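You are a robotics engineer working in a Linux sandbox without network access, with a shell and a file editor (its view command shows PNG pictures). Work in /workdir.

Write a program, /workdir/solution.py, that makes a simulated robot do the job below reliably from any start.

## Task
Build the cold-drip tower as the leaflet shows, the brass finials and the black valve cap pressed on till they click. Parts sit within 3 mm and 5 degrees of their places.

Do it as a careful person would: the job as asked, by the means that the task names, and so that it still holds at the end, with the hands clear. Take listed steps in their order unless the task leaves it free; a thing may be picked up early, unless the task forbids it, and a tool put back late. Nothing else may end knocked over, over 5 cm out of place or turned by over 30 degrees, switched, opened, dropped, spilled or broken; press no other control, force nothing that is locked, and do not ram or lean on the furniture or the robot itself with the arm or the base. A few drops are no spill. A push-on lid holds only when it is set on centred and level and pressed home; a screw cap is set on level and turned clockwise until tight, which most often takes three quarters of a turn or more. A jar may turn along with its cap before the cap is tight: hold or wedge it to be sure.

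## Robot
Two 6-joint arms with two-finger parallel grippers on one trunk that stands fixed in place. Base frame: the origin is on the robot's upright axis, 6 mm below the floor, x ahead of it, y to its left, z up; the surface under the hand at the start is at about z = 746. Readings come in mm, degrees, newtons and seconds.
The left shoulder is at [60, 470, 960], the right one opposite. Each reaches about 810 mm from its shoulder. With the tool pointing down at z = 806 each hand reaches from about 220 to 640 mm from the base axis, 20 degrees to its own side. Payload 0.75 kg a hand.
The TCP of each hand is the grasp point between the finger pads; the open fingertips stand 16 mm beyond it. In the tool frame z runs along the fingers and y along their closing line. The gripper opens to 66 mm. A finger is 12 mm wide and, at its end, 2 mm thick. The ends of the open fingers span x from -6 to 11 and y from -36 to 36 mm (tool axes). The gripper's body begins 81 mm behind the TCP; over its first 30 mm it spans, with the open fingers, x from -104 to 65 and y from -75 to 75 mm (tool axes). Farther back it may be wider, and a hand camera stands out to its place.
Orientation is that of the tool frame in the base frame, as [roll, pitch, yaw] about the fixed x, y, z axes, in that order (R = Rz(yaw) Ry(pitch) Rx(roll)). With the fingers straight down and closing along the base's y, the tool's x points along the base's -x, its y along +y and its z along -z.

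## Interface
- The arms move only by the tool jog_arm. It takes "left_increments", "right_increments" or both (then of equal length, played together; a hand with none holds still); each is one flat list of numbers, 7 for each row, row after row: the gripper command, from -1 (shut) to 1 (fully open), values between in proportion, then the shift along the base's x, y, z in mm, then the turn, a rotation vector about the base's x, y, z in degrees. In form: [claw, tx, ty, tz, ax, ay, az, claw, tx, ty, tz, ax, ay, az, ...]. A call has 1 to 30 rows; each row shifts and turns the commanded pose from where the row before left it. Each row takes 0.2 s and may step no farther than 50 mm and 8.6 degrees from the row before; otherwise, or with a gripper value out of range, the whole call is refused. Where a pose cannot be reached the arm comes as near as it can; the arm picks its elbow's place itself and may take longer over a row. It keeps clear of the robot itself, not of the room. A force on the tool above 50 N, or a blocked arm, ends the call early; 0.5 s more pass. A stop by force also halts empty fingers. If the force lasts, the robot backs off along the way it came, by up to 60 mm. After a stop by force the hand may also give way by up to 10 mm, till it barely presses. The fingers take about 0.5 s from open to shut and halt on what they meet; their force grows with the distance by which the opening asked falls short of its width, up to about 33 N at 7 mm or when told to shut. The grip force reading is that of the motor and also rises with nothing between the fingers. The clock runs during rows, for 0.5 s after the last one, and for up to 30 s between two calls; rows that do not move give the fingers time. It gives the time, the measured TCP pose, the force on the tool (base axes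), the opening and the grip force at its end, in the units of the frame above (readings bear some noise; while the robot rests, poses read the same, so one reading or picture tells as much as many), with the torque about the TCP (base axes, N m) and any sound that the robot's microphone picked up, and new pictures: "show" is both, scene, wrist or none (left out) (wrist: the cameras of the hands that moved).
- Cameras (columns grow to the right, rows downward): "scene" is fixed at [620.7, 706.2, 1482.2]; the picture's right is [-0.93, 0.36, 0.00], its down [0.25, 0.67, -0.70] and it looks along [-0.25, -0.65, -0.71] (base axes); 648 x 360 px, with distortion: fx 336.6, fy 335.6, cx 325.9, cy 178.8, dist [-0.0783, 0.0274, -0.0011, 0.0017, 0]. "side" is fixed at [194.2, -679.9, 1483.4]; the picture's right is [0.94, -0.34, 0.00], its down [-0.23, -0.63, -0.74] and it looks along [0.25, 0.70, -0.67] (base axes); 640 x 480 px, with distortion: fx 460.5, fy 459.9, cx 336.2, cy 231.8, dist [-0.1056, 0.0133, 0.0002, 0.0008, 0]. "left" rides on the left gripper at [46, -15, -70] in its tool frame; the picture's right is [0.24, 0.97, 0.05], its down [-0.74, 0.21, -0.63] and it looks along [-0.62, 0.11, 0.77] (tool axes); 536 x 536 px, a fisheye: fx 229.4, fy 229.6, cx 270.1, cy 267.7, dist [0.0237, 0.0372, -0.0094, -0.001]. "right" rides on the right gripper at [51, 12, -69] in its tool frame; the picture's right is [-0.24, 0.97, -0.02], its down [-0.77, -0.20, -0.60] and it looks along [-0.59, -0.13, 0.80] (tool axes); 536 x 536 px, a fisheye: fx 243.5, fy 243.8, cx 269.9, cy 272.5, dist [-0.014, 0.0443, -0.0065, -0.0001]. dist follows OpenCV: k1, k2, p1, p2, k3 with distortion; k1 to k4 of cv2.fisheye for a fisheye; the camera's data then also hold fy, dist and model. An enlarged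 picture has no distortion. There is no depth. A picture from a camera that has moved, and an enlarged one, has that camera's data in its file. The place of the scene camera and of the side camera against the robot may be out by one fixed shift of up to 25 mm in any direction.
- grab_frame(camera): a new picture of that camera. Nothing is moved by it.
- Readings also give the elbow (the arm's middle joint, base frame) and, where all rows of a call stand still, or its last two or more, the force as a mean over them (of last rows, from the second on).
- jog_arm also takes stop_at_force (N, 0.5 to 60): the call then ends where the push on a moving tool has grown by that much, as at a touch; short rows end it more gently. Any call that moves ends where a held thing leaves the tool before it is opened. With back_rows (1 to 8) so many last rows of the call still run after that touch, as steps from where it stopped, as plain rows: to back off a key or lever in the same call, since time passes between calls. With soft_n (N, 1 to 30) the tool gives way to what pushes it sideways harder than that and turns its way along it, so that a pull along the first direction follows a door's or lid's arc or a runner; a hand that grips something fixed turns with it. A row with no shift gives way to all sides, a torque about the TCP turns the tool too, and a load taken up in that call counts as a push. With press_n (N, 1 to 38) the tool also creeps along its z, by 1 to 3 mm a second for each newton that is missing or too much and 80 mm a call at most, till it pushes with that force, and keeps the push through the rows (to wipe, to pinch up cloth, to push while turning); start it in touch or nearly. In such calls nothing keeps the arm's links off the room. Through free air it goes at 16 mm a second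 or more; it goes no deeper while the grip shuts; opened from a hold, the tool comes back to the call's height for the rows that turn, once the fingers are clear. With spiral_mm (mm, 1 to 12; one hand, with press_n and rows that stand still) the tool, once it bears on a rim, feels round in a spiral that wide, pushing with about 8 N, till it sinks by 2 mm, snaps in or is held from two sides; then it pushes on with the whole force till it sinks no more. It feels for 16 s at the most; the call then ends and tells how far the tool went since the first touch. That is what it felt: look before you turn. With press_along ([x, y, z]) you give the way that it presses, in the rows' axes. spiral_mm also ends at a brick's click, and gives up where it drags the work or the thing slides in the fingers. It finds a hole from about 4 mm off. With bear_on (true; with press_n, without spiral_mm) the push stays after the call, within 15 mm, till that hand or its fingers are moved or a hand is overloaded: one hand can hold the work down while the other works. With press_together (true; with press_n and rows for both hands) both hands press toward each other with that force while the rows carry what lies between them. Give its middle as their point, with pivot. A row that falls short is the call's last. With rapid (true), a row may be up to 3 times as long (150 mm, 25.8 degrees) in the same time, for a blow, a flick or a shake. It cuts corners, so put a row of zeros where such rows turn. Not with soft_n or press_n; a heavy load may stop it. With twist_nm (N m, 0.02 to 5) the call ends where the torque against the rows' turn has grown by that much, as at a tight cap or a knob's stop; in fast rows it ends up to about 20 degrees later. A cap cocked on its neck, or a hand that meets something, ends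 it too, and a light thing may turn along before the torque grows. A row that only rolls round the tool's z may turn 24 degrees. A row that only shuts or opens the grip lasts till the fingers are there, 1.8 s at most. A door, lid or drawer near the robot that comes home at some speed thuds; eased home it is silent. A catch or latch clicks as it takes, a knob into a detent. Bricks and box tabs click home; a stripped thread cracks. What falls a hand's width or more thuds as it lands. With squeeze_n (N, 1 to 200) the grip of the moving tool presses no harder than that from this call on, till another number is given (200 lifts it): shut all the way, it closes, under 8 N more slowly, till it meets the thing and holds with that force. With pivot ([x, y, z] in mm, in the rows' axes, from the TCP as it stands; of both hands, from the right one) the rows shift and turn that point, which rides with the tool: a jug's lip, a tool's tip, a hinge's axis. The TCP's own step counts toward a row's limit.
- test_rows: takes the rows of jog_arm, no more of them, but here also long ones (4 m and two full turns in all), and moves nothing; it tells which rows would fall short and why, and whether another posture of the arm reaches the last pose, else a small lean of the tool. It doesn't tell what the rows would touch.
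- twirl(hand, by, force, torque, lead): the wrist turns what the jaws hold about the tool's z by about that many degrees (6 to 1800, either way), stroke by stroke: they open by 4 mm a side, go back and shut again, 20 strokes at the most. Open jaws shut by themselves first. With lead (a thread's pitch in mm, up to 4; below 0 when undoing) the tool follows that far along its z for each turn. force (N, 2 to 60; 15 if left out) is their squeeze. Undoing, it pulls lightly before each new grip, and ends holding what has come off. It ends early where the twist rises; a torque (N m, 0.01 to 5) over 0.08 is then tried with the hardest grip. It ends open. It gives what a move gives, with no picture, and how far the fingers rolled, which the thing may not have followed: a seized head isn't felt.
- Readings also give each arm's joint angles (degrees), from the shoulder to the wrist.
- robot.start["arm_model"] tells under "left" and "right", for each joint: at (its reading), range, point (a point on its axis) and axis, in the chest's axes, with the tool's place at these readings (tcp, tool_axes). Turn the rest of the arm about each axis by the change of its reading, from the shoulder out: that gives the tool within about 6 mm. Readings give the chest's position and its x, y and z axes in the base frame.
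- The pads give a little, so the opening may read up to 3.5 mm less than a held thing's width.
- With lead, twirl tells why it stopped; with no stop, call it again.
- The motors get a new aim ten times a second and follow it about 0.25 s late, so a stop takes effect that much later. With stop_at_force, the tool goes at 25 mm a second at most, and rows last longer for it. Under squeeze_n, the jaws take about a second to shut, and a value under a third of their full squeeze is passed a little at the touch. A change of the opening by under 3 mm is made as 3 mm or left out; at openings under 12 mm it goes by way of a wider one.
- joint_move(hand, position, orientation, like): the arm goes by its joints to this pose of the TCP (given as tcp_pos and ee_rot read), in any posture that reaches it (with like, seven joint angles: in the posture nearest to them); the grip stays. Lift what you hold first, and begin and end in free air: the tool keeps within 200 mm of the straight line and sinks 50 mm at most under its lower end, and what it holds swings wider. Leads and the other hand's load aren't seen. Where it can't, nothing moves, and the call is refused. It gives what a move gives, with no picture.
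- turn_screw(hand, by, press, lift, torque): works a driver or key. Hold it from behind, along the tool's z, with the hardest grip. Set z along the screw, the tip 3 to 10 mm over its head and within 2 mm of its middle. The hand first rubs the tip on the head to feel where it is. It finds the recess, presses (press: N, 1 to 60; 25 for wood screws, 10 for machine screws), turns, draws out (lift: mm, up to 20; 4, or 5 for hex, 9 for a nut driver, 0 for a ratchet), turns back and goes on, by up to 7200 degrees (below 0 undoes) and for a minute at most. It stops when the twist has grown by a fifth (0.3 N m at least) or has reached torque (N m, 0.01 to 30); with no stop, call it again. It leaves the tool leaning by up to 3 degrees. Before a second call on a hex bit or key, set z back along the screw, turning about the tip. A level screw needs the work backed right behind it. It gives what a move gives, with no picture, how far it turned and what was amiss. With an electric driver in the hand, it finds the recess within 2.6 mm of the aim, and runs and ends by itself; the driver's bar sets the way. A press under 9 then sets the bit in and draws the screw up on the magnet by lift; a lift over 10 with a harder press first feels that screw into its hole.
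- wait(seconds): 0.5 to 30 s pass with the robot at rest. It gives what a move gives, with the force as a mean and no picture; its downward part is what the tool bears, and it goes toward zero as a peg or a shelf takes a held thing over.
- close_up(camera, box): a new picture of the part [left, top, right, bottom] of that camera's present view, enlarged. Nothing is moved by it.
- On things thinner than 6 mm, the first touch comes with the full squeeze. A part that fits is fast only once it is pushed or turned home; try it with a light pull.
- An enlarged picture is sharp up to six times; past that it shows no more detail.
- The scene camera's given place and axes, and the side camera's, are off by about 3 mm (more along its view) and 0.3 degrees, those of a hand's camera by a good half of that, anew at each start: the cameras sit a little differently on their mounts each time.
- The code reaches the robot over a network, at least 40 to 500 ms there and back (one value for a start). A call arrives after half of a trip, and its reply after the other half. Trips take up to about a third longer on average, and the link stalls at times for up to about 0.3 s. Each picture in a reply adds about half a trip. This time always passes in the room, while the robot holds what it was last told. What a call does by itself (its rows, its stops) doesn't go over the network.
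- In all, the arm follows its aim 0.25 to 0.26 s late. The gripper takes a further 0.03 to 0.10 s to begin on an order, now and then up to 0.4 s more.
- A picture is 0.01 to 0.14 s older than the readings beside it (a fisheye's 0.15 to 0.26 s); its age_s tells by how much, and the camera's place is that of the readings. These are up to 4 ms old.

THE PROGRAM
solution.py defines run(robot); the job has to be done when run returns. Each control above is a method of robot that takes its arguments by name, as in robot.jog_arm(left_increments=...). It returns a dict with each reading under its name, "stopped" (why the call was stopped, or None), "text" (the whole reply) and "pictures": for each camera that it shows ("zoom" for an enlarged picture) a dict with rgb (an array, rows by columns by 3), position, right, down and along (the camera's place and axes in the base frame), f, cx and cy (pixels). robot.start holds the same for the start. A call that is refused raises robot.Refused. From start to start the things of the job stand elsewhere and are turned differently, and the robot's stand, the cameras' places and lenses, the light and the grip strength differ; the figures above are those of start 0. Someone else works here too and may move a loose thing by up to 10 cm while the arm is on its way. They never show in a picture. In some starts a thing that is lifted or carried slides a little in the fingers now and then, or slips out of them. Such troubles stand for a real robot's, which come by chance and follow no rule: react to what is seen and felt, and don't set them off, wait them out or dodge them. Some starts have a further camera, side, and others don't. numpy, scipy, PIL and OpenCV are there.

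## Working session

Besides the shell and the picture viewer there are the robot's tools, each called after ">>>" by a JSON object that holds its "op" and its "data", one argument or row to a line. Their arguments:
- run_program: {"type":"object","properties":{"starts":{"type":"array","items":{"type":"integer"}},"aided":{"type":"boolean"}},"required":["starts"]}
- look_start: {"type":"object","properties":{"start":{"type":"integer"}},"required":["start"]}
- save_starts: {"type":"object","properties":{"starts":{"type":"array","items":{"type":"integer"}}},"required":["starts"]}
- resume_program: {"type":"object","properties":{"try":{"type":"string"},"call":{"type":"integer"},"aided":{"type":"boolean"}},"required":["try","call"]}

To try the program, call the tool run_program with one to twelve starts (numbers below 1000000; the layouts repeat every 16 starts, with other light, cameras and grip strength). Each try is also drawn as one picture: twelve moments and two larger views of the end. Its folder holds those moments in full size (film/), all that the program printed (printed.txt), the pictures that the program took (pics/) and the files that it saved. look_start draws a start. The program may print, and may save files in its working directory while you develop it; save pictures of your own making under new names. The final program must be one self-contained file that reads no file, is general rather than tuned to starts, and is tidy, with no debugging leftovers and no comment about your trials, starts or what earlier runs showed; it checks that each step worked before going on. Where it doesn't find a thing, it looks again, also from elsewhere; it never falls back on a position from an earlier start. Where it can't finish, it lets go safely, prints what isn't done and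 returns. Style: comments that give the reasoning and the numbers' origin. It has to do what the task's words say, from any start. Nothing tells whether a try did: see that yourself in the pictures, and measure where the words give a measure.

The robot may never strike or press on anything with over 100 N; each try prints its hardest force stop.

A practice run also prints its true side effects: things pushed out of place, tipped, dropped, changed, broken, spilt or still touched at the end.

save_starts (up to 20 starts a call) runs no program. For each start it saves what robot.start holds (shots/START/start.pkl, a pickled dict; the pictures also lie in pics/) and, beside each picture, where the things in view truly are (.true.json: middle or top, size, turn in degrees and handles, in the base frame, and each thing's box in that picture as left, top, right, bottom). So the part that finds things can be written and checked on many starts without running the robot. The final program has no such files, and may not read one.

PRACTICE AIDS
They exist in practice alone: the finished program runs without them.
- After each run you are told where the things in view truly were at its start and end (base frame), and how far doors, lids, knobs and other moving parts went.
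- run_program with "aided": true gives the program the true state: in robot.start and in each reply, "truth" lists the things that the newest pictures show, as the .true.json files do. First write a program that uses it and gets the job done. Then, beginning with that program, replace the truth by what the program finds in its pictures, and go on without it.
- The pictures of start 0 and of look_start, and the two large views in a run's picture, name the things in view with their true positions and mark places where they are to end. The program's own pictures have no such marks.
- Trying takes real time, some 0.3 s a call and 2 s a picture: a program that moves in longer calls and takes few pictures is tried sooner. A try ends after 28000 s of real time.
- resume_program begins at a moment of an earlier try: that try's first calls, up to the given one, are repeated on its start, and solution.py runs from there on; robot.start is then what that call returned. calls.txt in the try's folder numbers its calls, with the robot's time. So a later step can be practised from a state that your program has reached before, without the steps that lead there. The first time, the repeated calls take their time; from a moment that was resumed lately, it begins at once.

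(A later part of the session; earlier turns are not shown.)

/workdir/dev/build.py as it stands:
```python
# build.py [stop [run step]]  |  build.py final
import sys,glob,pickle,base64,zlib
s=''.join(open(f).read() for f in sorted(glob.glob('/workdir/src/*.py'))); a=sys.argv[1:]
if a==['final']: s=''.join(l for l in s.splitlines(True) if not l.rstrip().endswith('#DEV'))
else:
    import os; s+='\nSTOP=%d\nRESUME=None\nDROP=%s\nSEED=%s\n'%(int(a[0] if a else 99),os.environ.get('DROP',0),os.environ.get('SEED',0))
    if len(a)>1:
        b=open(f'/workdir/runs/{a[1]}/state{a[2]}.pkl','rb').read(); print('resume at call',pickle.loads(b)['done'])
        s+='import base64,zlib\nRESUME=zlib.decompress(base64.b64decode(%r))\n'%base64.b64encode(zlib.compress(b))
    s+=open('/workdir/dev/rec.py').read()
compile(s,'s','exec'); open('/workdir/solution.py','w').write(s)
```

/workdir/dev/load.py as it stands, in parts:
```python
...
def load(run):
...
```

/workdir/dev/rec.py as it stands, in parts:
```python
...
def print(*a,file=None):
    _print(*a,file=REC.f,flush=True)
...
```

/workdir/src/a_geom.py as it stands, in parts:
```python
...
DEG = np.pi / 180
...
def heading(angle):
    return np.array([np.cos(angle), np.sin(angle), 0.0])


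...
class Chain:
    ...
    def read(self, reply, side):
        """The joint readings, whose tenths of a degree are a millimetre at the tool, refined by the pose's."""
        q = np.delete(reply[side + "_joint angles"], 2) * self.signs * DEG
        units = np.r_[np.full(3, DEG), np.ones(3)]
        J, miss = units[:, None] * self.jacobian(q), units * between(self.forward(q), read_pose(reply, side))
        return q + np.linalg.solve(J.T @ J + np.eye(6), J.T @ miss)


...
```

View /workdir/out/m.png

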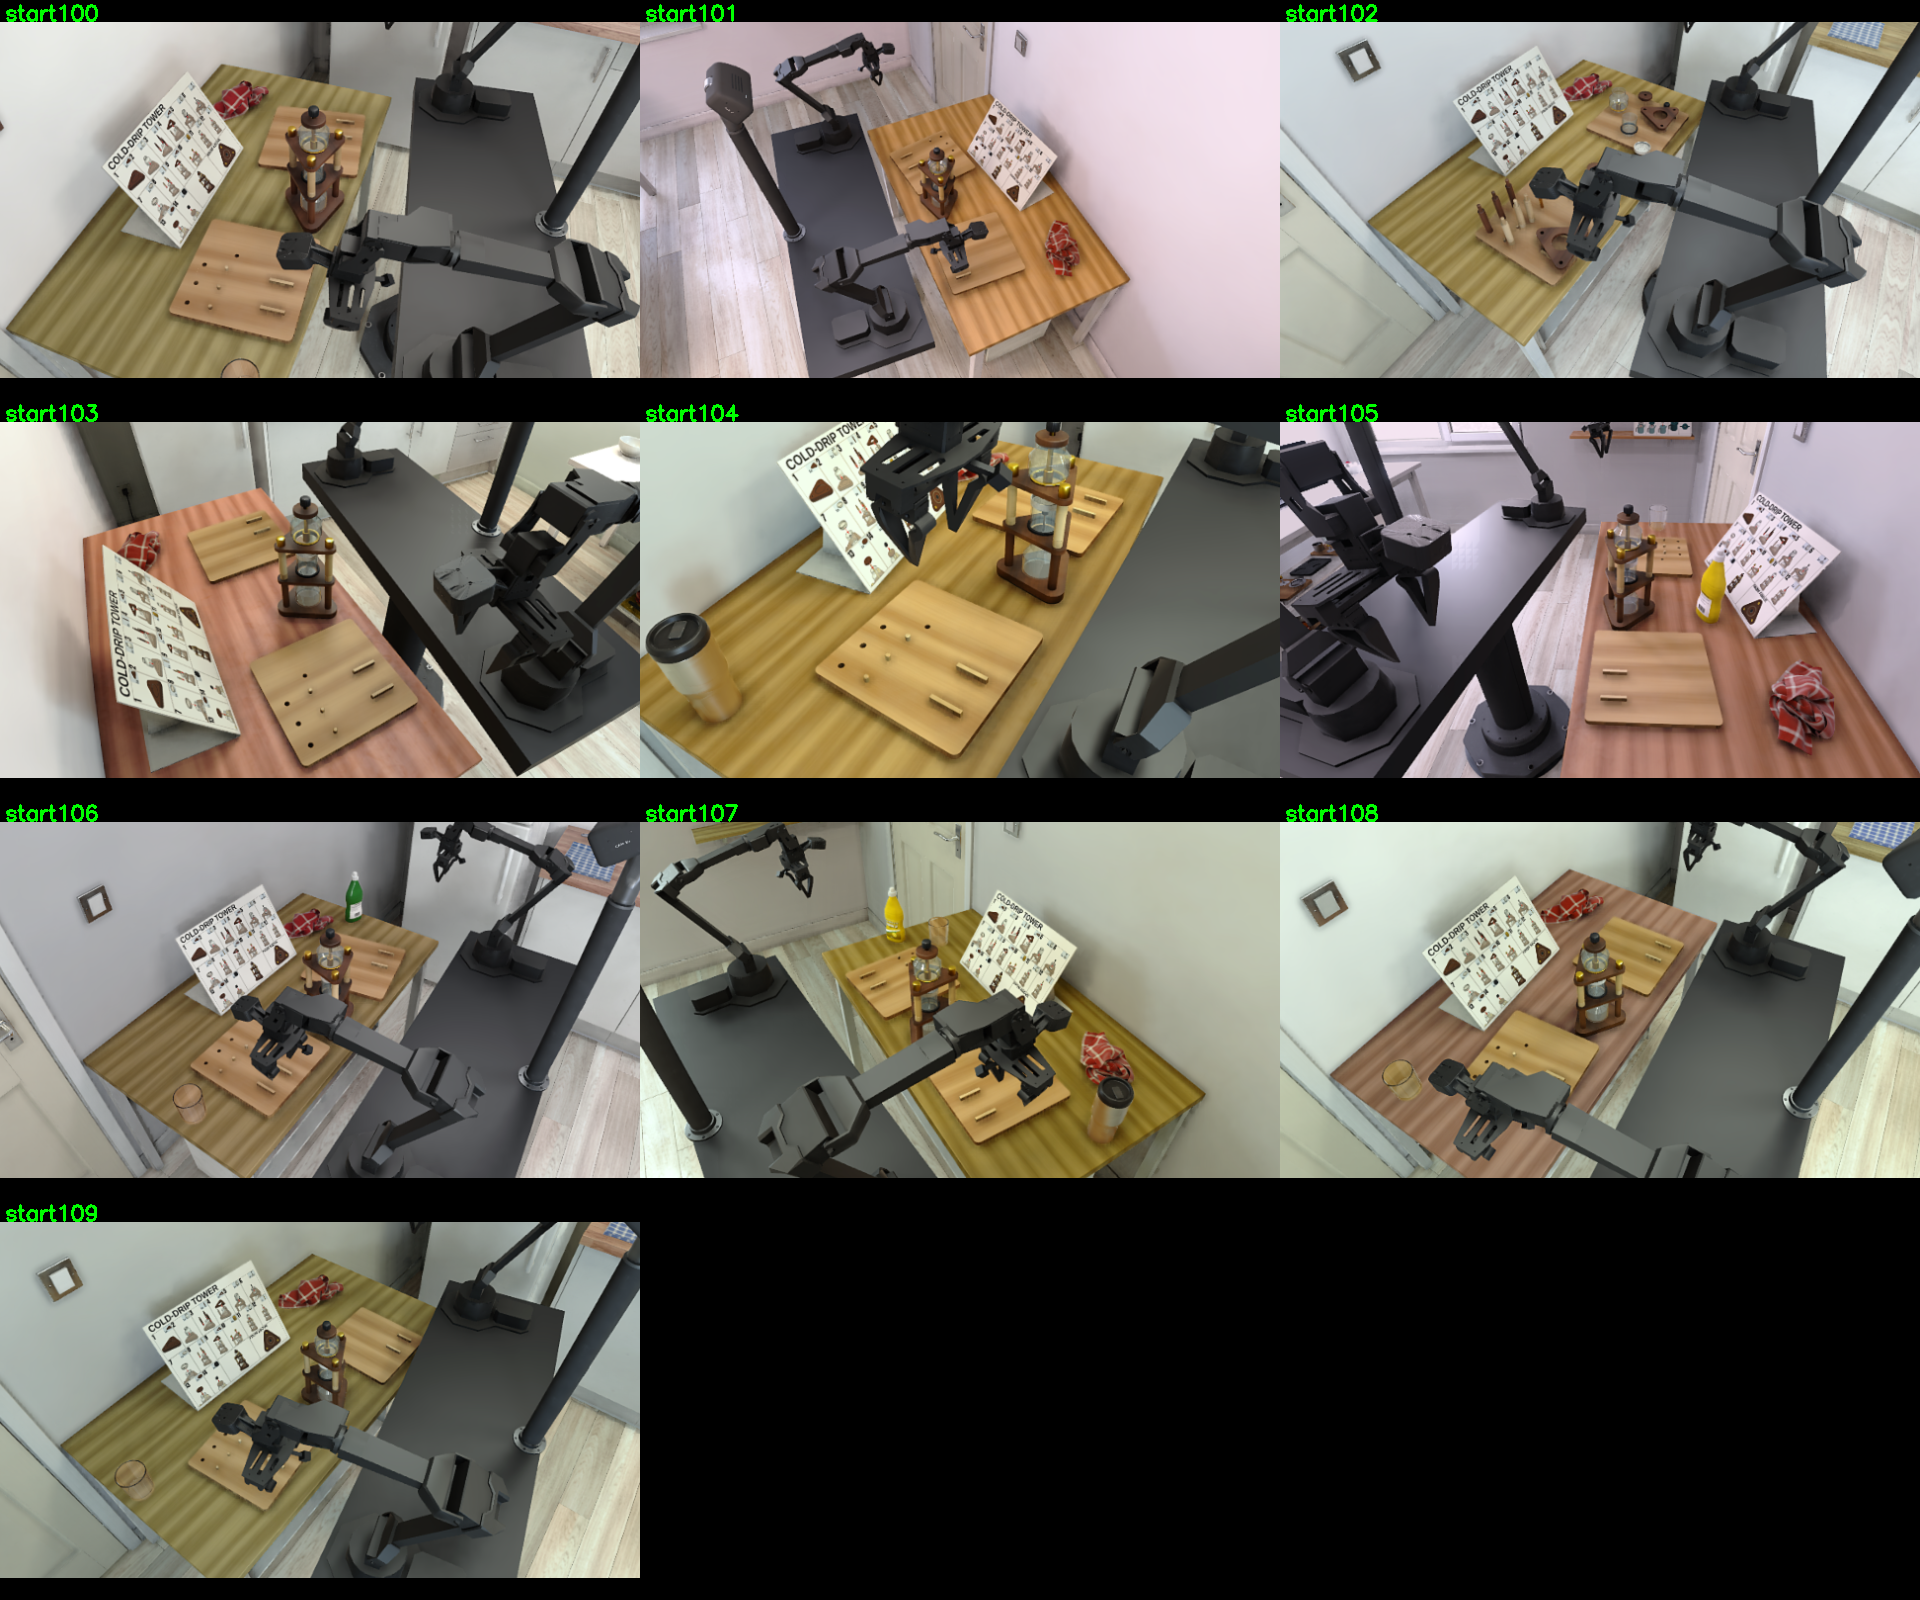

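```bash
cd /workdir && cat dev/t66.py; python3 dev/t66.py 027 | cut -c1-170; python3 dev/t66.py 028 | cut -c1-170
```

```text
# t66.py RUN: final xy offsets (and tilt) of the axial parts and shelves from the base axis, by last truth
exec(open('/workdir/dev/rp.py').read())
import glob
for d in sorted(glob.glob('/workdir/runs/%s_start*'%sys.argv[1])):
    try: L=[e for e in load(d.split('/')[-1]) if e[0]!='note']
    except Exception: continue
    tr=L[-1][2].get('truth'); b=[t for t in tr if t['name'].endswith('tower base')][0]
    s=pickle.load(open(d+'/state1.pkl','rb')); s=b['size'][0]/164.6
    ax=lambda t: np.array(t['centre'])-(16.25*s*heading((t['yaw']+90)*DEG) if t['name'][-5:] in(' base','shelf') else 0)
    o=ax(b)
    print(d[-2:],' '.join('%s(%.0f,%.0f)'%(t['name'].split()[-1][:3],*(ax(t)-o)[:2]) for t in sorted(tr,key=lambda t:t['centre'][2]) if 'post' not in t['name'] and np.hypot(*(ax(t)-o)[:2])<30),
      *['%s(%.1f,%.1f)'%(k,*np.mean([ax(t)-o for t in tr if t['name']==k+' post'],0)[:2]) for k in('dark','pale')], [t['tilt'] for t in tr if t['tilt']])
36 bas(0,0) car(0,1) she(0,1) sie(1,-0) cyl(0,-0) dis(0,-0) she(0,-0) tan(0,1) ste(0,1) lid(0,1) dark(0.4,-0.2) pale(0.1,-0.2) []
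37 bas(0,0) car(1,-0) she(0,0) sie(1,2) cyl(1,2) dis(1,2) she(0,1) tan(1,-0) ste(1,-0) lid(-0,-0) dark(0.2,0.6) pale(0.2,0.6) []
38 bas(0,0) car(-1,0) she(0,-1) sie(-0,0) cyl(-0,-1) dis(1,-1) she(0,0) tan(1,0) ste(1,-1) lid(2,0) dark(-0.1,-0.4) pale(-0.1,-0.1) []
42 bas(0,0) car(-1,-0) she(0,0) sie(0,-0) cyl(0,1) dis(0,1) she(0,-1) tan(-1,-0) ste(0,-0) lid(0,-0) dark(-0.1,-0.0) pale(0.2,-0.3) []
49 bas(0,0) car(-0,1) she(1,0) sie(2,0) cyl(2,0) dis(2,1) she(1,-0) tan(2,-1) ste(2,-1) lid(2,0) dark(0.6,-0.7) pale(1.3,-0.7) []
51 bas(0,0) car(0,-0) she(1,0) sie(0,2) cyl(0,1) dis(0,2) she(1,0) tan(0,1) ste(0,1) lid(0,1) dark(0.8,-0.0) pale(1.1,-0.4) []
56 bas(0,0) car(0,0) she(1,0) sie(1,0) cyl(0,0) dis(0,0) she(0,-1) tan(0,-1) ste(0,-1) lid(0,0) dark(0.1,0.1) pale(0.1,0.1) []
57 bas(0,0) car(1,-0) she(1,1) sie(0,2) cyl(0,1) dis(-1,1) she(1,0) tan(2,-0) ste(2,-1) lid(2,-0) dark(0.4,0.1) pale(1.1,0.1) []
61 bas(0,0) car(-0,-0) she(1,1) sie(1,2) cyl(1,1) dis(2,1) she(1,-0) tan(1,-1) ste(1,-1) lid(2,-2) dark(0.7,-0.1) pale(0.7,-0.1) [1]
50 bas(0,0) car(0,-0) she(1,-1) sie(2,-2) cyl(1,-1) dis(0,-1) she(1,-1) tan(1,-1) ste(1,-0) lid(2,-1) dark(0.5,-0.5) pale(0.5,-0.5) []
53 bas(0,0) car(1,1) she(1,1) sie(1,2) cyl(1,2) dis(2,2) she(1,1) tan(2,1) ste(3,1) lid(3,2) dark(0.7,0.0) pale(0.7,0.7) [180]
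55 bas(0,0) car(-1,0) she(0,1) sie(-1,1) cyl(-1,0) dis(-2,0) she(0,1) tan(-0,2) ste(-0,2) lid(1,1) dark(0.1,0.7) pale(0.1,0.7) []
58 bas(0,0) car(0,2) she(0,0) sie(-1,1) cyl(0,1) dis(0,2) she(-0,1) tan(0,1) ste(0,1) lid(0,2) dark(0.1,0.6) pale(0.8,0.6) []
60 bas(0,0) car(1,1) she(0,-0) cyl(-0,0) dark(0.2,0.1) pale(146.2,295.5) [124]
62 bas(0,0) car(0,-0) she(-0,-0) sie(1,-1) cyl(0,1) dis(1,1) she(1,-0) tan(1,1) ste(0,1) lid(1,-0) dark(0.1,-0.1) pale(0.1,-0.1) []
63 bas(0,0) car(-0,0) she(-0,0) sie(-0,-1) cyl(-0,-1) dis(-0,0) she(-0,0) tan(1,1) ste(-0,1) dark(-0.0,-0.5) pale(0.6,0.1) []
64 bas(0,0) car(-1,1) she(-1,-0) sie(0,0) cyl(0,0) dis(1,1) dark(-0.5,-0.2) pale(7.5,128.2) []
65 bas(0,0) car(-0,-0) she(0,0) sie(-0,1) cyl(-1,-0) dis(-1,1) she(-0,-1) tan(-0,-1) ste(-0,-0) lid(-0,-1) dark(-0.1,0.2) pale(0.3,0.2) []
```

```bash
cd /workdir && cat > dev/t74.py <<'E'
exec(open('/workdir/dev/rp.py').read())
import glob
np.set_printoptions(precision=1,suppress=True)
R={}
for d in sorted(sum([glob.glob('/workdir/runs/%s_start*'%r) for r in sys.argv[1:]],[])):
    try: L=[e for e in load(d.split('/')[-1]) if e[0]!='note']; ns=[pickle.load(open(d+'/state%d.pkl'%i,'rb'))['n'] for i in range(20)]+[len(L)-1]
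    except Exception: continue
    if d.endswith('028_start53'): continue
    for step in (5,8,12,15,16,18,19):
        cur={}
        for e in L[ns[step+1]-12:ns[step+1]+1]:
            for t in e[2].get('truth',[]): cur[t['name'],t['name'].endswith('shelf') and round((t['centre'][2]-760)/105)]=t
        b=[t for t in cur.values() if t['name'].endswith('tower base')]
        if not b: continue
        b=b[0]; s=b['size'][0]/164.6
        ax=lambda t: np.array(t['centre'])-(16.25*s*heading((t['yaw']+90)*DEG) if t['name'][-5:] in(' base','shelf') else 0)
        for (k,h),t in cur.items():
            o=(ax(t)-ax(b))[:2]
            if np.hypot(*o)<8 and t is not b: R.setdefault((k.split()[-1]+str(h or '')),{}).setdefault(step,[]).append(o)
for k,v in R.items(): print(k,' '.join('%d:%s±%.1f(%d)'%(s,np.mean(o,0),np.std(o,0).mean(),len(o)) for s,o in v.items()))
E
python3 dev/t74.py 024 027 028
```

```text
shelf1 5:[ 0.3 -0.1]±0.6(23) 8:[0.2 0.1]±0.6(23) 12:[ 0.2 -0. ]±0.5(23) 15:[ 0.4 -0.1]±0.6(23) 16:[ 0.3 -0.1]±0.6(23) 18:[ 0.4 -0.1]±0.6(23) 19:[ 0.4 -0.1]±0.6(23)
carafe 5:[0.1 0.2]±0.7(23) 8:[0.1 0.2]±0.7(23) 12:[0.1 0.2]±0.7(23) 15:[0.1 0.2]±0.7(23) 16:[0.1 0.2]±0.7(23) 18:[0.1 0.2]±0.7(23) 19:[0.1 0.2]±0.7(23)
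cylinder 8:[0.2 0.4]±0.9(23) 12:[0.3 0.4]±0.8(23) 15:[0.3 0.2]±0.8(23) 16:[0.3 0.3]±0.8(23) 18:[0.3 0.2]±0.8(23) 19:[0.3 0.3]±0.8(23)
sieve 8:[0.4 0.4]±1.1(23) 12:[0.5 0.4]±1.0(23) 15:[0.5 0.3]±1.0(23) 16:[0.5 0.3]±1.0(23) 18:[0.5 0.3]±1.0(23) 19:[0.5 0.4]±1.0(23)
dish 8:[0.1 0.5]±1.2(23) 12:[0.1 0.5]±1.1(23) 15:[0.2 0.4]±1.0(23) 16:[0.2 0.4]±1.0(23) 18:[0.2 0.4]±1.0(23) 19:[0.2 0.5]±1.0(23)
shelf2 12:[ 0.2 -0. ]±0.6(23) 15:[ 0.4 -0.2]±0.5(23) 16:[ 0.3 -0.2]±0.5(23) 18:[ 0.4 -0.3]±0.6(23) 19:[ 0.4 -0.3]±0.6(23)
tank 16:[ 0.4 -0.2]±0.8(23) 18:[ 0.5 -0.2]±0.9(23) 19:[ 0.5 -0.2]±0.9(23)
stem 18:[ 0.6 -0.3]±0.9(23) 19:[ 0.5 -0.2]±0.9(23)
lid 18:[ 0.4 -0.1]±0.9(23) 19:[ 0.6 -0.3]±1.1(23)
```

```bash
cd /workdir && DROP=0.2 SEED=3 python3 dev/build.py
```

```text
(no output)
```

>>> {"op": "run_program", "data": {
  "starts": [110,111,112,113,114,115,118,119,122,125],
  "aided": true
}}

```text
start 110: the program ran to its end; ended at 1971 s after 880 calls; force stops 0; side effects: none; picture: runs/032_start110/film.png
truly, at the start (base frame, mm): drip tower base middle [515.0, -5.0, 750.0], turned -122.0 degrees; dark post middle [612.0, 381.0, 811.0], turned 91.0 degrees; pale post middle [566.0, 392.0, 814.0], turned -158.0 degrees; dark post middle [602.0, 326.0, 811.0], turned -121.0 degrees; pale post middle [548.0, 355.0, 814.0], turned -113.0 degrees; dark post middle [592.0, 271.0, 811.0], turned 54.0 degrees; pale post middle [544.0, 260.0, 814.0], turned 32.0 degrees; tower shelf middle [413.0, 350.0, 771.0], turned -101.0 degrees; tower shelf middle [339.0, -312.0, 771.0], turned -95.0 degrees; drip carafe middle [543.0, -196.0, 794.0], turned 3.0 degrees; grounds cylinder middle [427.0, -182.0, 790.0], turned 127.0 degrees; drip sieve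 middle [576.0, 165.0, 783.0], turned 159.0 degrees; shower dish middle [333.0, -150.0, 763.0], turned -138.0 degrees; water tank middle [531.0, -286.0, 797.0], turned 117.0 degrees; valve stem middle [513.0, 238.0, 800.0], turned 175.0 degrees; tank lid middle [456.0, -464.0, 746.0], turned -115.0 degrees
truly, at the end (base frame, mm): drip tower base middle [412.0, 1.0, 750.0], turned -130.0 degrees; dark post middle [336.0, -11.0, 816.0], turned 38.0 degrees; pale post middle [412.0, 79.0, 929.0], turned 163.0 degrees; dark post middle [451.0, -31.0, 816.0], turned -159.0 degrees; pale post middle [452.0, -31.0, 929.0], turned -171.0 degrees; dark post middle [412.0, 79.0, 816.0], turned 26.0 degrees; pale post middle [336.0, -11.0, 929.0], turned -26.0 degrees; tower shelf middle [412.0, 1.0, 864.0], turned -130.0 degrees; tower shelf middle [413.0, 1.0, 971.0], turned -130.0 degrees; drip carafe middle [400.0, 12.0, 798.0], turned 28.0 degrees; grounds cylinder middle [399.0, 13.0, 889.0], turned 145.0 degrees; drip sieve middle [399.0, 13.0, 886.0], turned 145.0 degrees; shower dish middle [399.0, 14.0, 928.0], turned -129.0 degrees; water tank middle [400.0, 13.0, 1008.0], turned 149.0 degrees; valve stem middle [400.0, 13.0, 1025.0], turned -90.0 degrees; tank lid middle [399.0, 13.0, 1054.0], turned -62.0 degrees
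[]
n16 dark post 1.7/2.0 ower dish 2.2/0.1
step 19 real 3918

start 111: the program ran to its end; ended at 2161 s after 928 calls; force stops 0; side effects: none; picture: runs/032_start111/film.png
truly, at the start (base frame, mm): drip tower base middle [445.0, 23.0, 749.0], turned 110.0 degrees; dark post middle [569.0, 476.0, 805.0], turned 43.0 degrees; pale post middle [504.0, 479.0, 807.0], turned 138.0 degrees; dark post middle [580.0, 426.0, 805.0], turned -83.0 degrees; pale post middle [496.0, 408.0, 807.0], turned -100.0 degrees; dark post middle [591.0, 375.0, 805.0], turned 67.0 degrees; pale post middle [544.0, 347.0, 807.0], turned -33.0 degrees; tower shelf middle [423.0, 368.0, 769.0], turned -76.0 degrees; tower shelf middle [450.0, -258.0, 769.0], turned -67.0 degrees; drip carafe middle [654.0, -263.0, 789.0], turned 120.0 degrees; grounds cylinder middle [534.0, -109.0, 785.0], turned -32.0 degrees; drip sieve middle [610.0, 274.0, 779.0], turned -107.0 degrees; shower dish middle [597.0, -310.0, 761.0], turned -38.0 degrees; water tank middle [614.0, -112.0, 792.0], turned 159.0 degrees; valve stem middle [536.0, 320.0, 795.0], turned -97.0 degrees; tank lid middle [413.0, -142.0, 761.0], turned 28.0 degrees
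truly, at the end (base frame, mm): drip tower base middle [445.0, 23.0, 749.0], turned 110.0 degrees; dark post middle [402.0, 6.0, 809.0], turned -8.0 degrees; pale post middle [402.0, 6.0, 913.0], turned 84.0 degrees; dark post middle [470.0, 89.0, 809.0], turned -128.0 degrees; pale post middle [471.0, 89.0, 913.0], turned -138.0 degrees; dark post middle [507.0, -12.0, 809.0], turned 0.0 degrees; pale post middle [508.0, -12.0, 913.0], turned -127.0 degrees; tower shelf middle [472.0, 18.0, 854.0], turned -130.0 degrees; tower shelf middle [463.0, 43.0, 952.0], turned -10.0 degrees; drip carafe middle [459.0, 28.0, 793.0], turned 152.0 degrees; grounds cylinder middle [460.0, 27.0, 876.0], turned -19.0 degrees; drip sieve middle [459.0, 27.0, 874.0], turned -155.0 degrees; shower dish middle [460.0, 28.0, 912.0], turned 6.0 degrees; water tank middle [576.0, 19.0, 773.0], turned 150.0 degrees; valve stem middle [531.0, 323.0, 795.0], turned -97.0 degrees; tank lid middle [413.0, -142.0, 761.0], turned 28.0 degrees
['tank (it is nowhere to be seen)']
n16 alve stem 303.3/-206.6 tank lid 176.5/-267.6
step 16 real 4383

start 112: the program ran to its end; ended at 2296 s after 970 calls; force stops 0; side effects: none; picture: runs/032_start112/film.png
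truly, at the start (base frame, mm): drip tower base middle [481.0, 73.0, 757.0], turned 71.0 degrees; dark post middle [501.0, 466.0, 813.0], turned 48.0 degrees; pale post middle [427.0, 460.0, 815.0], turned 156.0 degrees; dark post middle [507.0, 415.0, 813.0], turned -68.0 degrees; pale post middle [442.0, 390.0, 815.0], turned 86.0 degrees; dark post middle [513.0, 364.0, 813.0], turned 170.0 degrees; pale post middle [435.0, 350.0, 815.0], turned -112.0 degrees; tower shelf middle [336.0, 385.0, 777.0], turned -83.0 degrees; tower shelf middle [478.0, -255.0, 777.0], turned -66.0 degrees; drip carafe middle [556.0, -80.0, 797.0], turned -130.0 degrees; grounds cylinder middle [484.0, -114.0, 793.0], turned -163.0 degrees; drip sieve middle [495.0, 282.0, 787.0], turned -176.0 degrees; shower dish middle [401.0, -145.0, 769.0], turned 62.0 degrees; water tank middle [592.0, -157.0, 800.0], turned 13.0 degrees; valve stem middle [454.0, 315.0, 803.0], turned 12.0 degrees; tank lid middle [500.0, -391.0, 754.0], turned 46.0 degrees
truly, at the end (base frame, mm): drip tower base middle [380.0, 27.0, 757.0], turned 78.0 degrees; dark post middle [436.0, 69.0, 817.0], turned -2.0 degrees; pale post middle [335.0, 36.0, 920.0], turned 93.0 degrees; dark post middle [335.0, 36.0, 817.0], turned -132.0 degrees; pale post middle [436.0, 69.0, 920.0], turned 85.0 degrees; dark post middle [414.0, -35.0, 817.0], turned 140.0 degrees; pale post middle [414.0, -35.0, 920.0], turned -144.0 degrees; tower shelf middle [399.0, 9.0, 861.0], turned -162.0 degrees; tower shelf middle [406.0, 35.0, 958.0], turned -42.0 degrees; drip carafe middle [395.0, 24.0, 801.0], turned -111.0 degrees; grounds cylinder middle [394.0, 24.0, 883.0], turned -147.0 degrees; drip sieve middle [394.0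, 24.0, 881.0], turned 155.0 degrees; shower dish middle [394.0, 24.0, 918.0], turned 63.0 degrees; water tank middle [396.0, 23.0, 991.0], turned 37.0 degrees; valve stem middle [396.0, 22.0, 1007.0], turned -40.0 degrees; tank lid middle [396.0, 22.0, 1033.0], turned 78.0 degrees
[]
n16 tank lid 2.1/-0.6 alve stem 2.1/0.1
step 19 real 4759

start 113: the program ran to its end; ended at 1778 s after 908 calls; force stops 0; side effects: none; picture: runs/032_start113/film.png
truly, at the start (base frame, mm): drip tower base middle [443.0, -43.0, 743.0], turned -90.0 degrees; dark post middle [606.0, 317.0, 799.0], turned 31.0 degrees; pale post middle [534.0, 323.0, 802.0], turned 133.0 degrees; dark post middle [603.0, 265.0, 799.0], turned -165.0 degrees; pale post middle [519.0, 260.0, 802.0], turned 168.0 degrees; dark post middle [599.0, 212.0, 799.0], turned -124.0 degrees; pale post middle [527.0, 208.0, 802.0], turned 27.0 degrees; tower shelf middle [438.0, 257.0, 761.0], turned -7.0 degrees; tower shelf middle [336.0, -388.0, 762.0], turned 81.0 degrees; drip carafe middle [501.0, -243.0, 783.0], turned -133.0 degrees; grounds cylinder middle [403.0, -237.0, 780.0], turned -154.0 degrees; drip sieve middle [596.0, 100.0, 773.0], turned 144.0 degrees; shower dish middle [338.0, -212.0, 755.0], turned -26.0 degrees; water tank middle [473.0, -390.0, 787.0], turned 150.0 degrees; valve stem middle [530.0, 174.0, 789.0], turned 46.0 degrees; tank lid middle [512.0, -499.0, 744.0], turned -178.0 degrees
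truly, at the end (base frame, mm): drip tower base middle [397.0, -4.0, 743.0], turned -90.0 degrees; dark post middle [351.0, -58.0, 804.0], turned -15.0 degrees; pale post middle [445.0, -4.0, 909.0], turned 101.0 degrees; dark post middle [445.0, -4.0, 804.0], turned 163.0 degrees; pale post middle [351.0, 50.0, 909.0], turned 136.0 degrees; dark post middle [351.0, 50.0, 804.0], turned -155.0 degrees; pale post middle [351.0, -58.0, 909.0], turned 5.0 degrees; tower shelf middle [398.0, -4.0, 849.0], turned -90.0 degrees; tower shelf middle [375.0, -18.0, 948.0], turned 150.0 degrees; drip carafe middle [381.0, -4.0, 787.0], turned -105.0 degrees; grounds cylinder middle [382.0, -3.0, 871.0], turned -123.0 degrees; drip sieve middle [382.0, -4.0, 869.0], turned 102.0 degrees; shower dish middle [381.0, -4.0, 907.0], turned -15.0 degrees; water tank middle [382.0, -4.0, 982.0], turned -163.0 degrees; valve stem middle [382.0, -4.0, 998.0], turned 15.0 degrees; tank lid middle [383.0, -4.0, 1024.0], turned -44.0 degrees
[]
n16 dark post 1.3/1.6 tank lid 1.6/-1.1
step 19 real 3621

start 114: the program ran to its end; ended at 1439 s after 738 calls; force stops 0; side effects: none; picture: runs/032_start114/film.png
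truly, at the start (base frame, mm): drip tower base middle [520.0, 74.0, 748.0], turned -85.0 degrees; dark post middle [597.0, 464.0, 812.0], turned 163.0 degrees; pale post middle [545.0, 451.0, 815.0], turned 127.0 degrees; dark post middle [599.0, 406.0, 812.0], turned -108.0 degrees; pale post middle [535.0, 403.0, 815.0], turned -109.0 degrees; dark post middle [601.0, 347.0, 812.0], turned -23.0 degrees; pale post middle [533.0, 366.0, 815.0], turned -100.0 degrees; tower shelf middle [400.0, 387.0, 770.0], turned -88.0 degrees; tower shelf middle [402.0, -259.0, 770.0], turned -95.0 degrees; drip carafe middle [571.0, -214.0, 794.0], turned 136.0 degrees; grounds cylinder middle [456.0, -82.0, 790.0], turned 98.0 degrees; drip sieve middle [588.0, 260.0, 783.0], turned 18.0 degrees; shower dish middle [610.0, -317.0, 762.0], turned -27.0 degrees; water tank middle [574.0, -104.0, 798.0], turned -66.0 degrees; valve stem middle [528.0, 296.0, 800.0], turned 76.0 degrees; tank lid middle [336.0, -128.0, 761.0], turned -130.0 degrees
truly, at the end (base frame, mm): drip tower base middle [411.0, 71.0, 748.0], turned -83.0 degrees; dark post middle [351.0, 125.0, 817.0], turned 112.0 degrees; pale post middle [366.0, 4.0, 936.0], turned 72.0 degrees; dark post middle [366.0, 4.0, 817.0], turned -159.0 degrees; pale post middle [351.0, 125.0, 936.0], turned -168.0 degrees; dark post middle [464.0, 78.0, 817.0], turned -55.0 degrees; pale post middle [464.0, 78.0, 936.0], turned -173.0 degrees; tower shelf middle [411.0, 71.0, 868.0], turned -83.0 degrees; tower shelf middle [411.0, 71.0, 980.0], turned -83.0 degrees; drip carafe middle [394.0, 70.0, 798.0], turned 168.0 degrees; grounds cylinder middle [393.0, 70.0, 893.0], turned 112.0 degrees; drip sieve middle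 [393.0, 70.0, 891.0], turned -10.0 degrees; shower dish middle [393.0, 70.0, 934.0], turned 26.0 degrees; water tank middle [393.0, 70.0, 1018.0], turned -44.0 degrees; valve stem middle [393.0, 70.0, 1037.0], turned 25.0 degrees; tank lid middle [393.0, 69.0, 1066.0], turned -135.0 degrees
[]
n16 ater tank 1.3/-1.5 dark post 0.8/1.8
step 19 real 3016

start 115: the program ran to its end; ended at 1874 s after 974 calls; force stops 0; side effects: none; picture: runs/032_start115/film.png
truly, at the start (base frame, mm): drip tower base middle [365.0, -56.0, 752.0], turned -100.0 degrees; dark post middle [621.0, 298.0, 813.0], turned 172.0 degrees; pale post middle [562.0, 332.0, 816.0], turned -86.0 degrees; dark post middle [608.0, 244.0, 813.0], turned -153.0 degrees; pale post middle [537.0, 279.0, 816.0], turned 42.0 degrees; dark post middle [595.0, 190.0, 813.0], turned 137.0 degrees; pale post middle [526.0, 224.0, 816.0], turned 73.0 degrees; tower shelf middle [439.0, 265.0, 774.0], turned -152.0 degrees; tower shelf middle [252.0, -342.0, 774.0], turned -100.0 degrees; drip carafe middle [423.0, -349.0, 796.0], turned 52.0 degrees; grounds cylinder middle [328.0, -205.0, 792.0], turned 45.0 degrees; drip sieve middle [531.0, 101.0, 785.0], turned 128.0 degrees; shower dish middle [255.0, -203.0, 766.0], turned 176.0 degrees; water tank middle [462.0, -239.0, 799.0], turned 80.0 degrees; valve stem middle [515.0, 163.0, 802.0], turned -41.0 degrees; tank lid middle [437.0, -443.0, 765.0], turned 85.0 degrees
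truly, at the end (base frame, mm): drip tower base middle [348.0, -22.0, 752.0], turned -98.0 degrees; dark post middle [291.0, -73.0, 818.0], turned 119.0 degrees; pale post middle [307.0, 42.0, 930.0], turned -123.0 degrees; dark post middle [307.0, 42.0, 818.0], turned 170.0 degrees; pale post middle [398.0, -29.0, 930.0], turned 8.0 degrees; dark post middle [398.0, -29.0, 818.0], turned 108.0 degrees; pale post middle [292.0, -73.0, 930.0], turned -23.0 degrees; tower shelf middle [322.0, -33.0, 866.0], turned 142.0 degrees; tower shelf middle [348.0, -22.0, 972.0], turned -98.0 degrees; drip carafe middle [331.0, -19.0, 800.0], turned 94.0 degrees; grounds cylinder middle [332.0, -20.0, 890.0], turned 59.0 degrees; drip sieve middle [332.0, -21.0, 887.0], turned 85.0 degrees; shower dish middle [331.0, -20.0, 928.0], turned -178.0 degrees; water tank middle [333.0, -20.0, 1008.0], turned 110.0 degrees; valve stem middle [333.0, -20.0, 1025.0], turned -89.0 degrees; tank lid middle [333.0, -20.0, 1053.0], turned 163.0 degrees
[]
n16 dark post 1.0/2.5 dark post 0.6/2.5
step 19 real 3733

start 118: the program ran to its end; ended at 1597 s after 847 calls; force stops 0; side effects: none; picture: runs/032_start118/film.png
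truly, at the start (base frame, mm): drip tower base middle [494.0, -70.0, 751.0], turned -116.0 degrees; dark post middle [701.0, 340.0, 814.0], turned 19.0 degrees; pale post middle [618.0, 354.0, 816.0], turned -115.0 degrees; dark post middle [687.0, 284.0, 814.0], turned -89.0 degrees; pale post middle [616.0, 286.0, 816.0], turned -175.0 degrees; dark post middle [674.0, 228.0, 814.0], turned -118.0 degrees; pale post middle [597.0, 258.0, 816.0], turned 36.0 degrees; tower shelf middle [486.0, 312.0, 773.0], turned -98.0 degrees; tower shelf middle [326.0, -379.0, 773.0], turned 138.0 degrees; drip carafe middle [522.0, -272.0, 796.0], turned 46.0 degrees; grounds cylinder middle [432.0, -246.0, 792.0], turned -170.0 degrees; drip sieve middle [619.0, 134.0, 785.0], turned -116.0 degrees; shower dish middle [356.0, -162.0, 764.0], turned 118.0 degrees; water tank middle [517.0, -376.0, 799.0], turned -6.0 degrees; valve stem middle [591.0, 199.0, 802.0], turned 160.0 degrees; tank lid middle [432.0, -489.0, 764.0], turned 14.0 degrees
truly, at the end (base frame, mm): drip tower base middle [420.0, 1.0, 751.0], turned -115.0 degrees; dark post middle [348.0, -32.0, 818.0], turned 0.0 degrees; pale post middle [398.0, 76.0, 935.0], turned -152.0 degrees; dark post middle [398.0, 77.0, 818.0], turned -123.0 degrees; pale post middle [468.0, -21.0, 935.0], turned 95.0 degrees; dark post middle [467.0, -21.0, 818.0], turned -176.0 degrees; pale post middle [348.0, -32.0, 935.0], turned -2.0 degrees; tower shelf middle [420.0, 1.0, 868.0], turned -115.0 degrees; tower shelf middle [420.0, 1.0, 978.0], turned -115.0 degrees; drip carafe middle [404.0, 8.0, 800.0], turned 79.0 degrees; grounds cylinder middle [405.0, 8.0, 893.0], turned -146.0 degrees; drip sieve middle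 [405.0, 8.0, 891.0], turned -156.0 degrees; shower dish middle [406.0, 8.0, 933.0], turned 107.0 degrees; water tank middle [403.0, 9.0, 1016.0], turned 27.0 degrees; valve stem middle [403.0, 9.0, 1034.0], turned 112.0 degrees; tank lid middle [403.0, 8.0, 1063.0], turned 113.0 degrees
[]
n16 ower dish 1.6/-0.7 ater tank 1.6/-0.8
step 19 real 3486

start 119: the program ran to its end; ended at 2134 s after 1014 calls; force stops 0; side effects: none; picture: runs/032_start119/film.png
truly, at the start (base frame, mm): drip tower base middle [436.0, -61.0, 742.0], turned -86.0 degrees; dark post middle [510.0, 386.0, 800.0], turned 5.0 degrees; pale post middle [435.0, 355.0, 802.0], turned -116.0 degrees; dark post middle [518.0, 333.0, 800.0], turned -70.0 degrees; pale post middle [480.0, 323.0, 802.0], turned -37.0 degrees; dark post middle [525.0, 281.0, 800.0], turned 69.0 degrees; pale post middle [469.0, 287.0, 802.0], turned 21.0 degrees; tower shelf middle [340.0, 275.0, 762.0], turned -158.0 degrees; tower shelf middle [448.0, -372.0, 761.0], turned -172.0 degrees; drip carafe middle [562.0, -202.0, 783.0], turned 150.0 degrees; grounds cylinder middle [479.0, -257.0, 779.0], turned 94.0 degrees; drip sieve middle [507.0, 179.0, 773.0], turned 107.0 degrees; shower dish middle [376.0, -233.0, 754.0], turned -15.0 degrees; water tank middle [607.0, -306.0, 787.0], turned -175.0 degrees; valve stem middle [465.0, 228.0, 789.0], turned 165.0 degrees; tank lid middle [559.0, -499.0, 738.0], turned 73.0 degrees
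truly, at the end (base frame, mm): drip tower base middle [389.0, 2.0, 742.0], turned -84.0 degrees; dark post middle [336.0, 52.0, 804.0], turned -34.0 degrees; pale post middle [436.0, 6.0, 911.0], turned -141.0 degrees; dark post middle [347.0, -58.0, 804.0], turned -124.0 degrees; pale post middle [347.0, -57.0, 911.0], turned -40.0 degrees; dark post middle [436.0, 6.0, 804.0], turned 29.0 degrees; pale post middle [336.0, 52.0, 911.0], turned -51.0 degrees; tower shelf middle [367.0, -14.0, 850.0], turned 156.0 degrees; tower shelf middle [389.0, 2.0, 951.0], turned -84.0 degrees; drip carafe middle [373.0, 0.0, 787.0], turned 178.0 degrees; grounds cylinder middle [374.0, 1.0, 873.0], turned 125.0 degrees; drip sieve middle [374.0, 1.0, 870.0], turned 74.0 degrees; shower dish middle [374.0, 1.0, 909.0], turned 1.0 degrees; water tank middle [373.0, 1.0, 985.0], turned -136.0 degrees; valve stem middle [373.0, 1.0, 1002.0], turned 159.0 degrees; tank lid middle [373.0, 1.0, 1028.0], turned 154.0 degrees
[]
n16 dark post 1.0/1.6 dark post 0.8/1.6
step 19 real 4316

start 122: the program ran to its end; ended at 1463 s after 727 calls; force stops 0; side effects: none; picture: runs/032_start122/film.png
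truly, at the start (base frame, mm): drip tower base middle [515.0, -5.0, 748.0], turned -77.0 degrees; dark post middle [678.0, 383.0, 812.0], turned -59.0 degrees; pale post middle [603.0, 412.0, 815.0], turned 88.0 degrees; dark post middle [675.0, 324.0, 812.0], turned -14.0 degrees; pale post middle [615.0, 299.0, 815.0], turned 153.0 degrees; dark post middle [672.0, 265.0, 812.0], turned 20.0 degrees; pale post middle [586.0, 255.0, 815.0], turned 112.0 degrees; tower shelf middle [488.0, 327.0, 771.0], turned -49.0 degrees; tower shelf middle [448.0, -348.0, 771.0], turned -82.0 degrees; drip carafe middle [615.0, -293.0, 794.0], turned -108.0 degrees; grounds cylinder middle [489.0, -161.0, 790.0], turned -119.0 degrees; drip sieve middle [666.0, 174.0, 783.0], turned 112.0 degrees; shower dish middle [568.0, -398.0, 762.0], turned 30.0 degrees; water tank middle [597.0, -154.0, 798.0], turned 60.0 degrees; valve stem middle [594.0, 221.0, 801.0], turned -130.0 degrees; tank lid middle [391.0, -175.0, 761.0], turned -171.0 degrees
truly, at the end (base frame, mm): drip tower base middle [428.0, 27.0, 748.0], turned -75.0 degrees; dark post middle [479.0, 41.0, 817.0], turned -117.0 degrees; pale post middle [361.0, 72.0, 936.0], turned 45.0 degrees; dark post middle [393.0, -46.0, 817.0], turned -69.0 degrees; pale post middle [480.0, 41.0, 936.0], turned 123.0 degrees; dark post middle [361.0, 72.0, 817.0], turned -7.0 degrees; pale post middle [393.0, -46.0, 936.0], turned 88.0 degrees; tower shelf middle [428.0, 27.0, 868.0], turned -75.0 degrees; tower shelf middle [428.0, 27.0, 981.0], turned -74.0 degrees; drip carafe middle [411.0, 23.0, 798.0], turned -72.0 degrees; grounds cylinder middle [411.0, 22.0, 894.0], turned -101.0 degrees; drip sieve middle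 [410.0, 22.0, 891.0], turned 55.0 degrees; shower dish middle [411.0, 22.0, 934.0], turned 76.0 degrees; water tank middle [726.0, -39.0, 781.0], turned 64.0 degrees; valve stem middle [594.0, 221.0, 801.0], turned -130.0 degrees; tank lid middle [391.0, -175.0, 761.0], turned -171.0 degrees
['tank (no hand can take it and put it in)']
n16 ater tank 321.0/-238.8 tank lid 198.4/-306.4
step 16 real 2919

start 125: the program ran to its end; ended at 2413 s after 1220 calls; force stops 0; side effects: none; picture: runs/032_start125/film.png
truly, at the start (base frame, mm): drip tower base middle [433.0, 9.0, 746.0], turned -78.0 degrees; dark post middle [613.0, 381.0, 801.0], turned 11.0 degrees; pale post middle [568.0, 374.0, 804.0], turned 179.0 degrees; dark post middle [608.0, 330.0, 801.0], turned -156.0 degrees; pale post middle [540.0, 350.0, 804.0], turned 172.0 degrees; dark post middle [602.0, 280.0, 801.0], turned 9.0 degrees; pale post middle [548.0, 309.0, 804.0], turned 150.0 degrees; tower shelf middle [457.0, 322.0, 765.0], turned -115.0 degrees; tower shelf middle [272.0, -289.0, 765.0], turned -104.0 degrees; drip carafe middle [424.0, -273.0, 785.0], turned -133.0 degrees; grounds cylinder middle [358.0, -197.0, 782.0], turned 170.0 degrees; drip sieve middle [602.0, 173.0, 776.0], turned -49.0 degrees; shower dish middle [280.0, -149.0, 758.0], turned 18.0 degrees; water tank middle [450.0, -191.0, 789.0], turned -118.0 degrees; valve stem middle [533.0, 245.0, 791.0], turned 132.0 degrees; tank lid middle [377.0, -444.0, 742.0], turned 106.0 degrees
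truly, at the end (base frame, mm): drip tower base middle [407.0, 22.0, 746.0], turned -75.0 degrees; dark post middle [350.0, 61.0, 805.0], turned -28.0 degrees; pale post middle [377.0, -41.0, 908.0], turned 142.0 degrees; dark post middle [377.0, -41.0, 805.0], turned 170.0 degrees; pale post middle [452.0, 33.0, 908.0], turned 139.0 degrees; dark post middle [452.0, 33.0, 805.0], turned -32.0 degrees; pale post middle [350.0, 61.0, 908.0], turned 116.0 degrees; tower shelf middle [389.0, 3.0, 849.0], turned 164.0 degrees; tower shelf middle [389.0, 3.0, 946.0], turned 165.0 degrees; drip carafe middle [392.0, 18.0, 789.0], turned -105.0 degrees; grounds cylinder middle [393.0, 18.0, 871.0], turned -176.0 degrees; drip sieve middle [394.0, 19.0, 869.0], turned -94.0 degrees; shower dish middle [394.0, 19.0, 906.0], turned 35.0 degrees; water tank middle [394.0, 18.0, 979.0], turned -118.0 degrees; valve stem middle [394.0, 18.0, 995.0], turned -79.0 degrees; tank lid middle [395.0, 18.0, 1021.0], turned 161.0 degrees
[]
n16 tank lid 2.7/-1.1 ater tank 1.7/-2.0
step 19 real 5662
```

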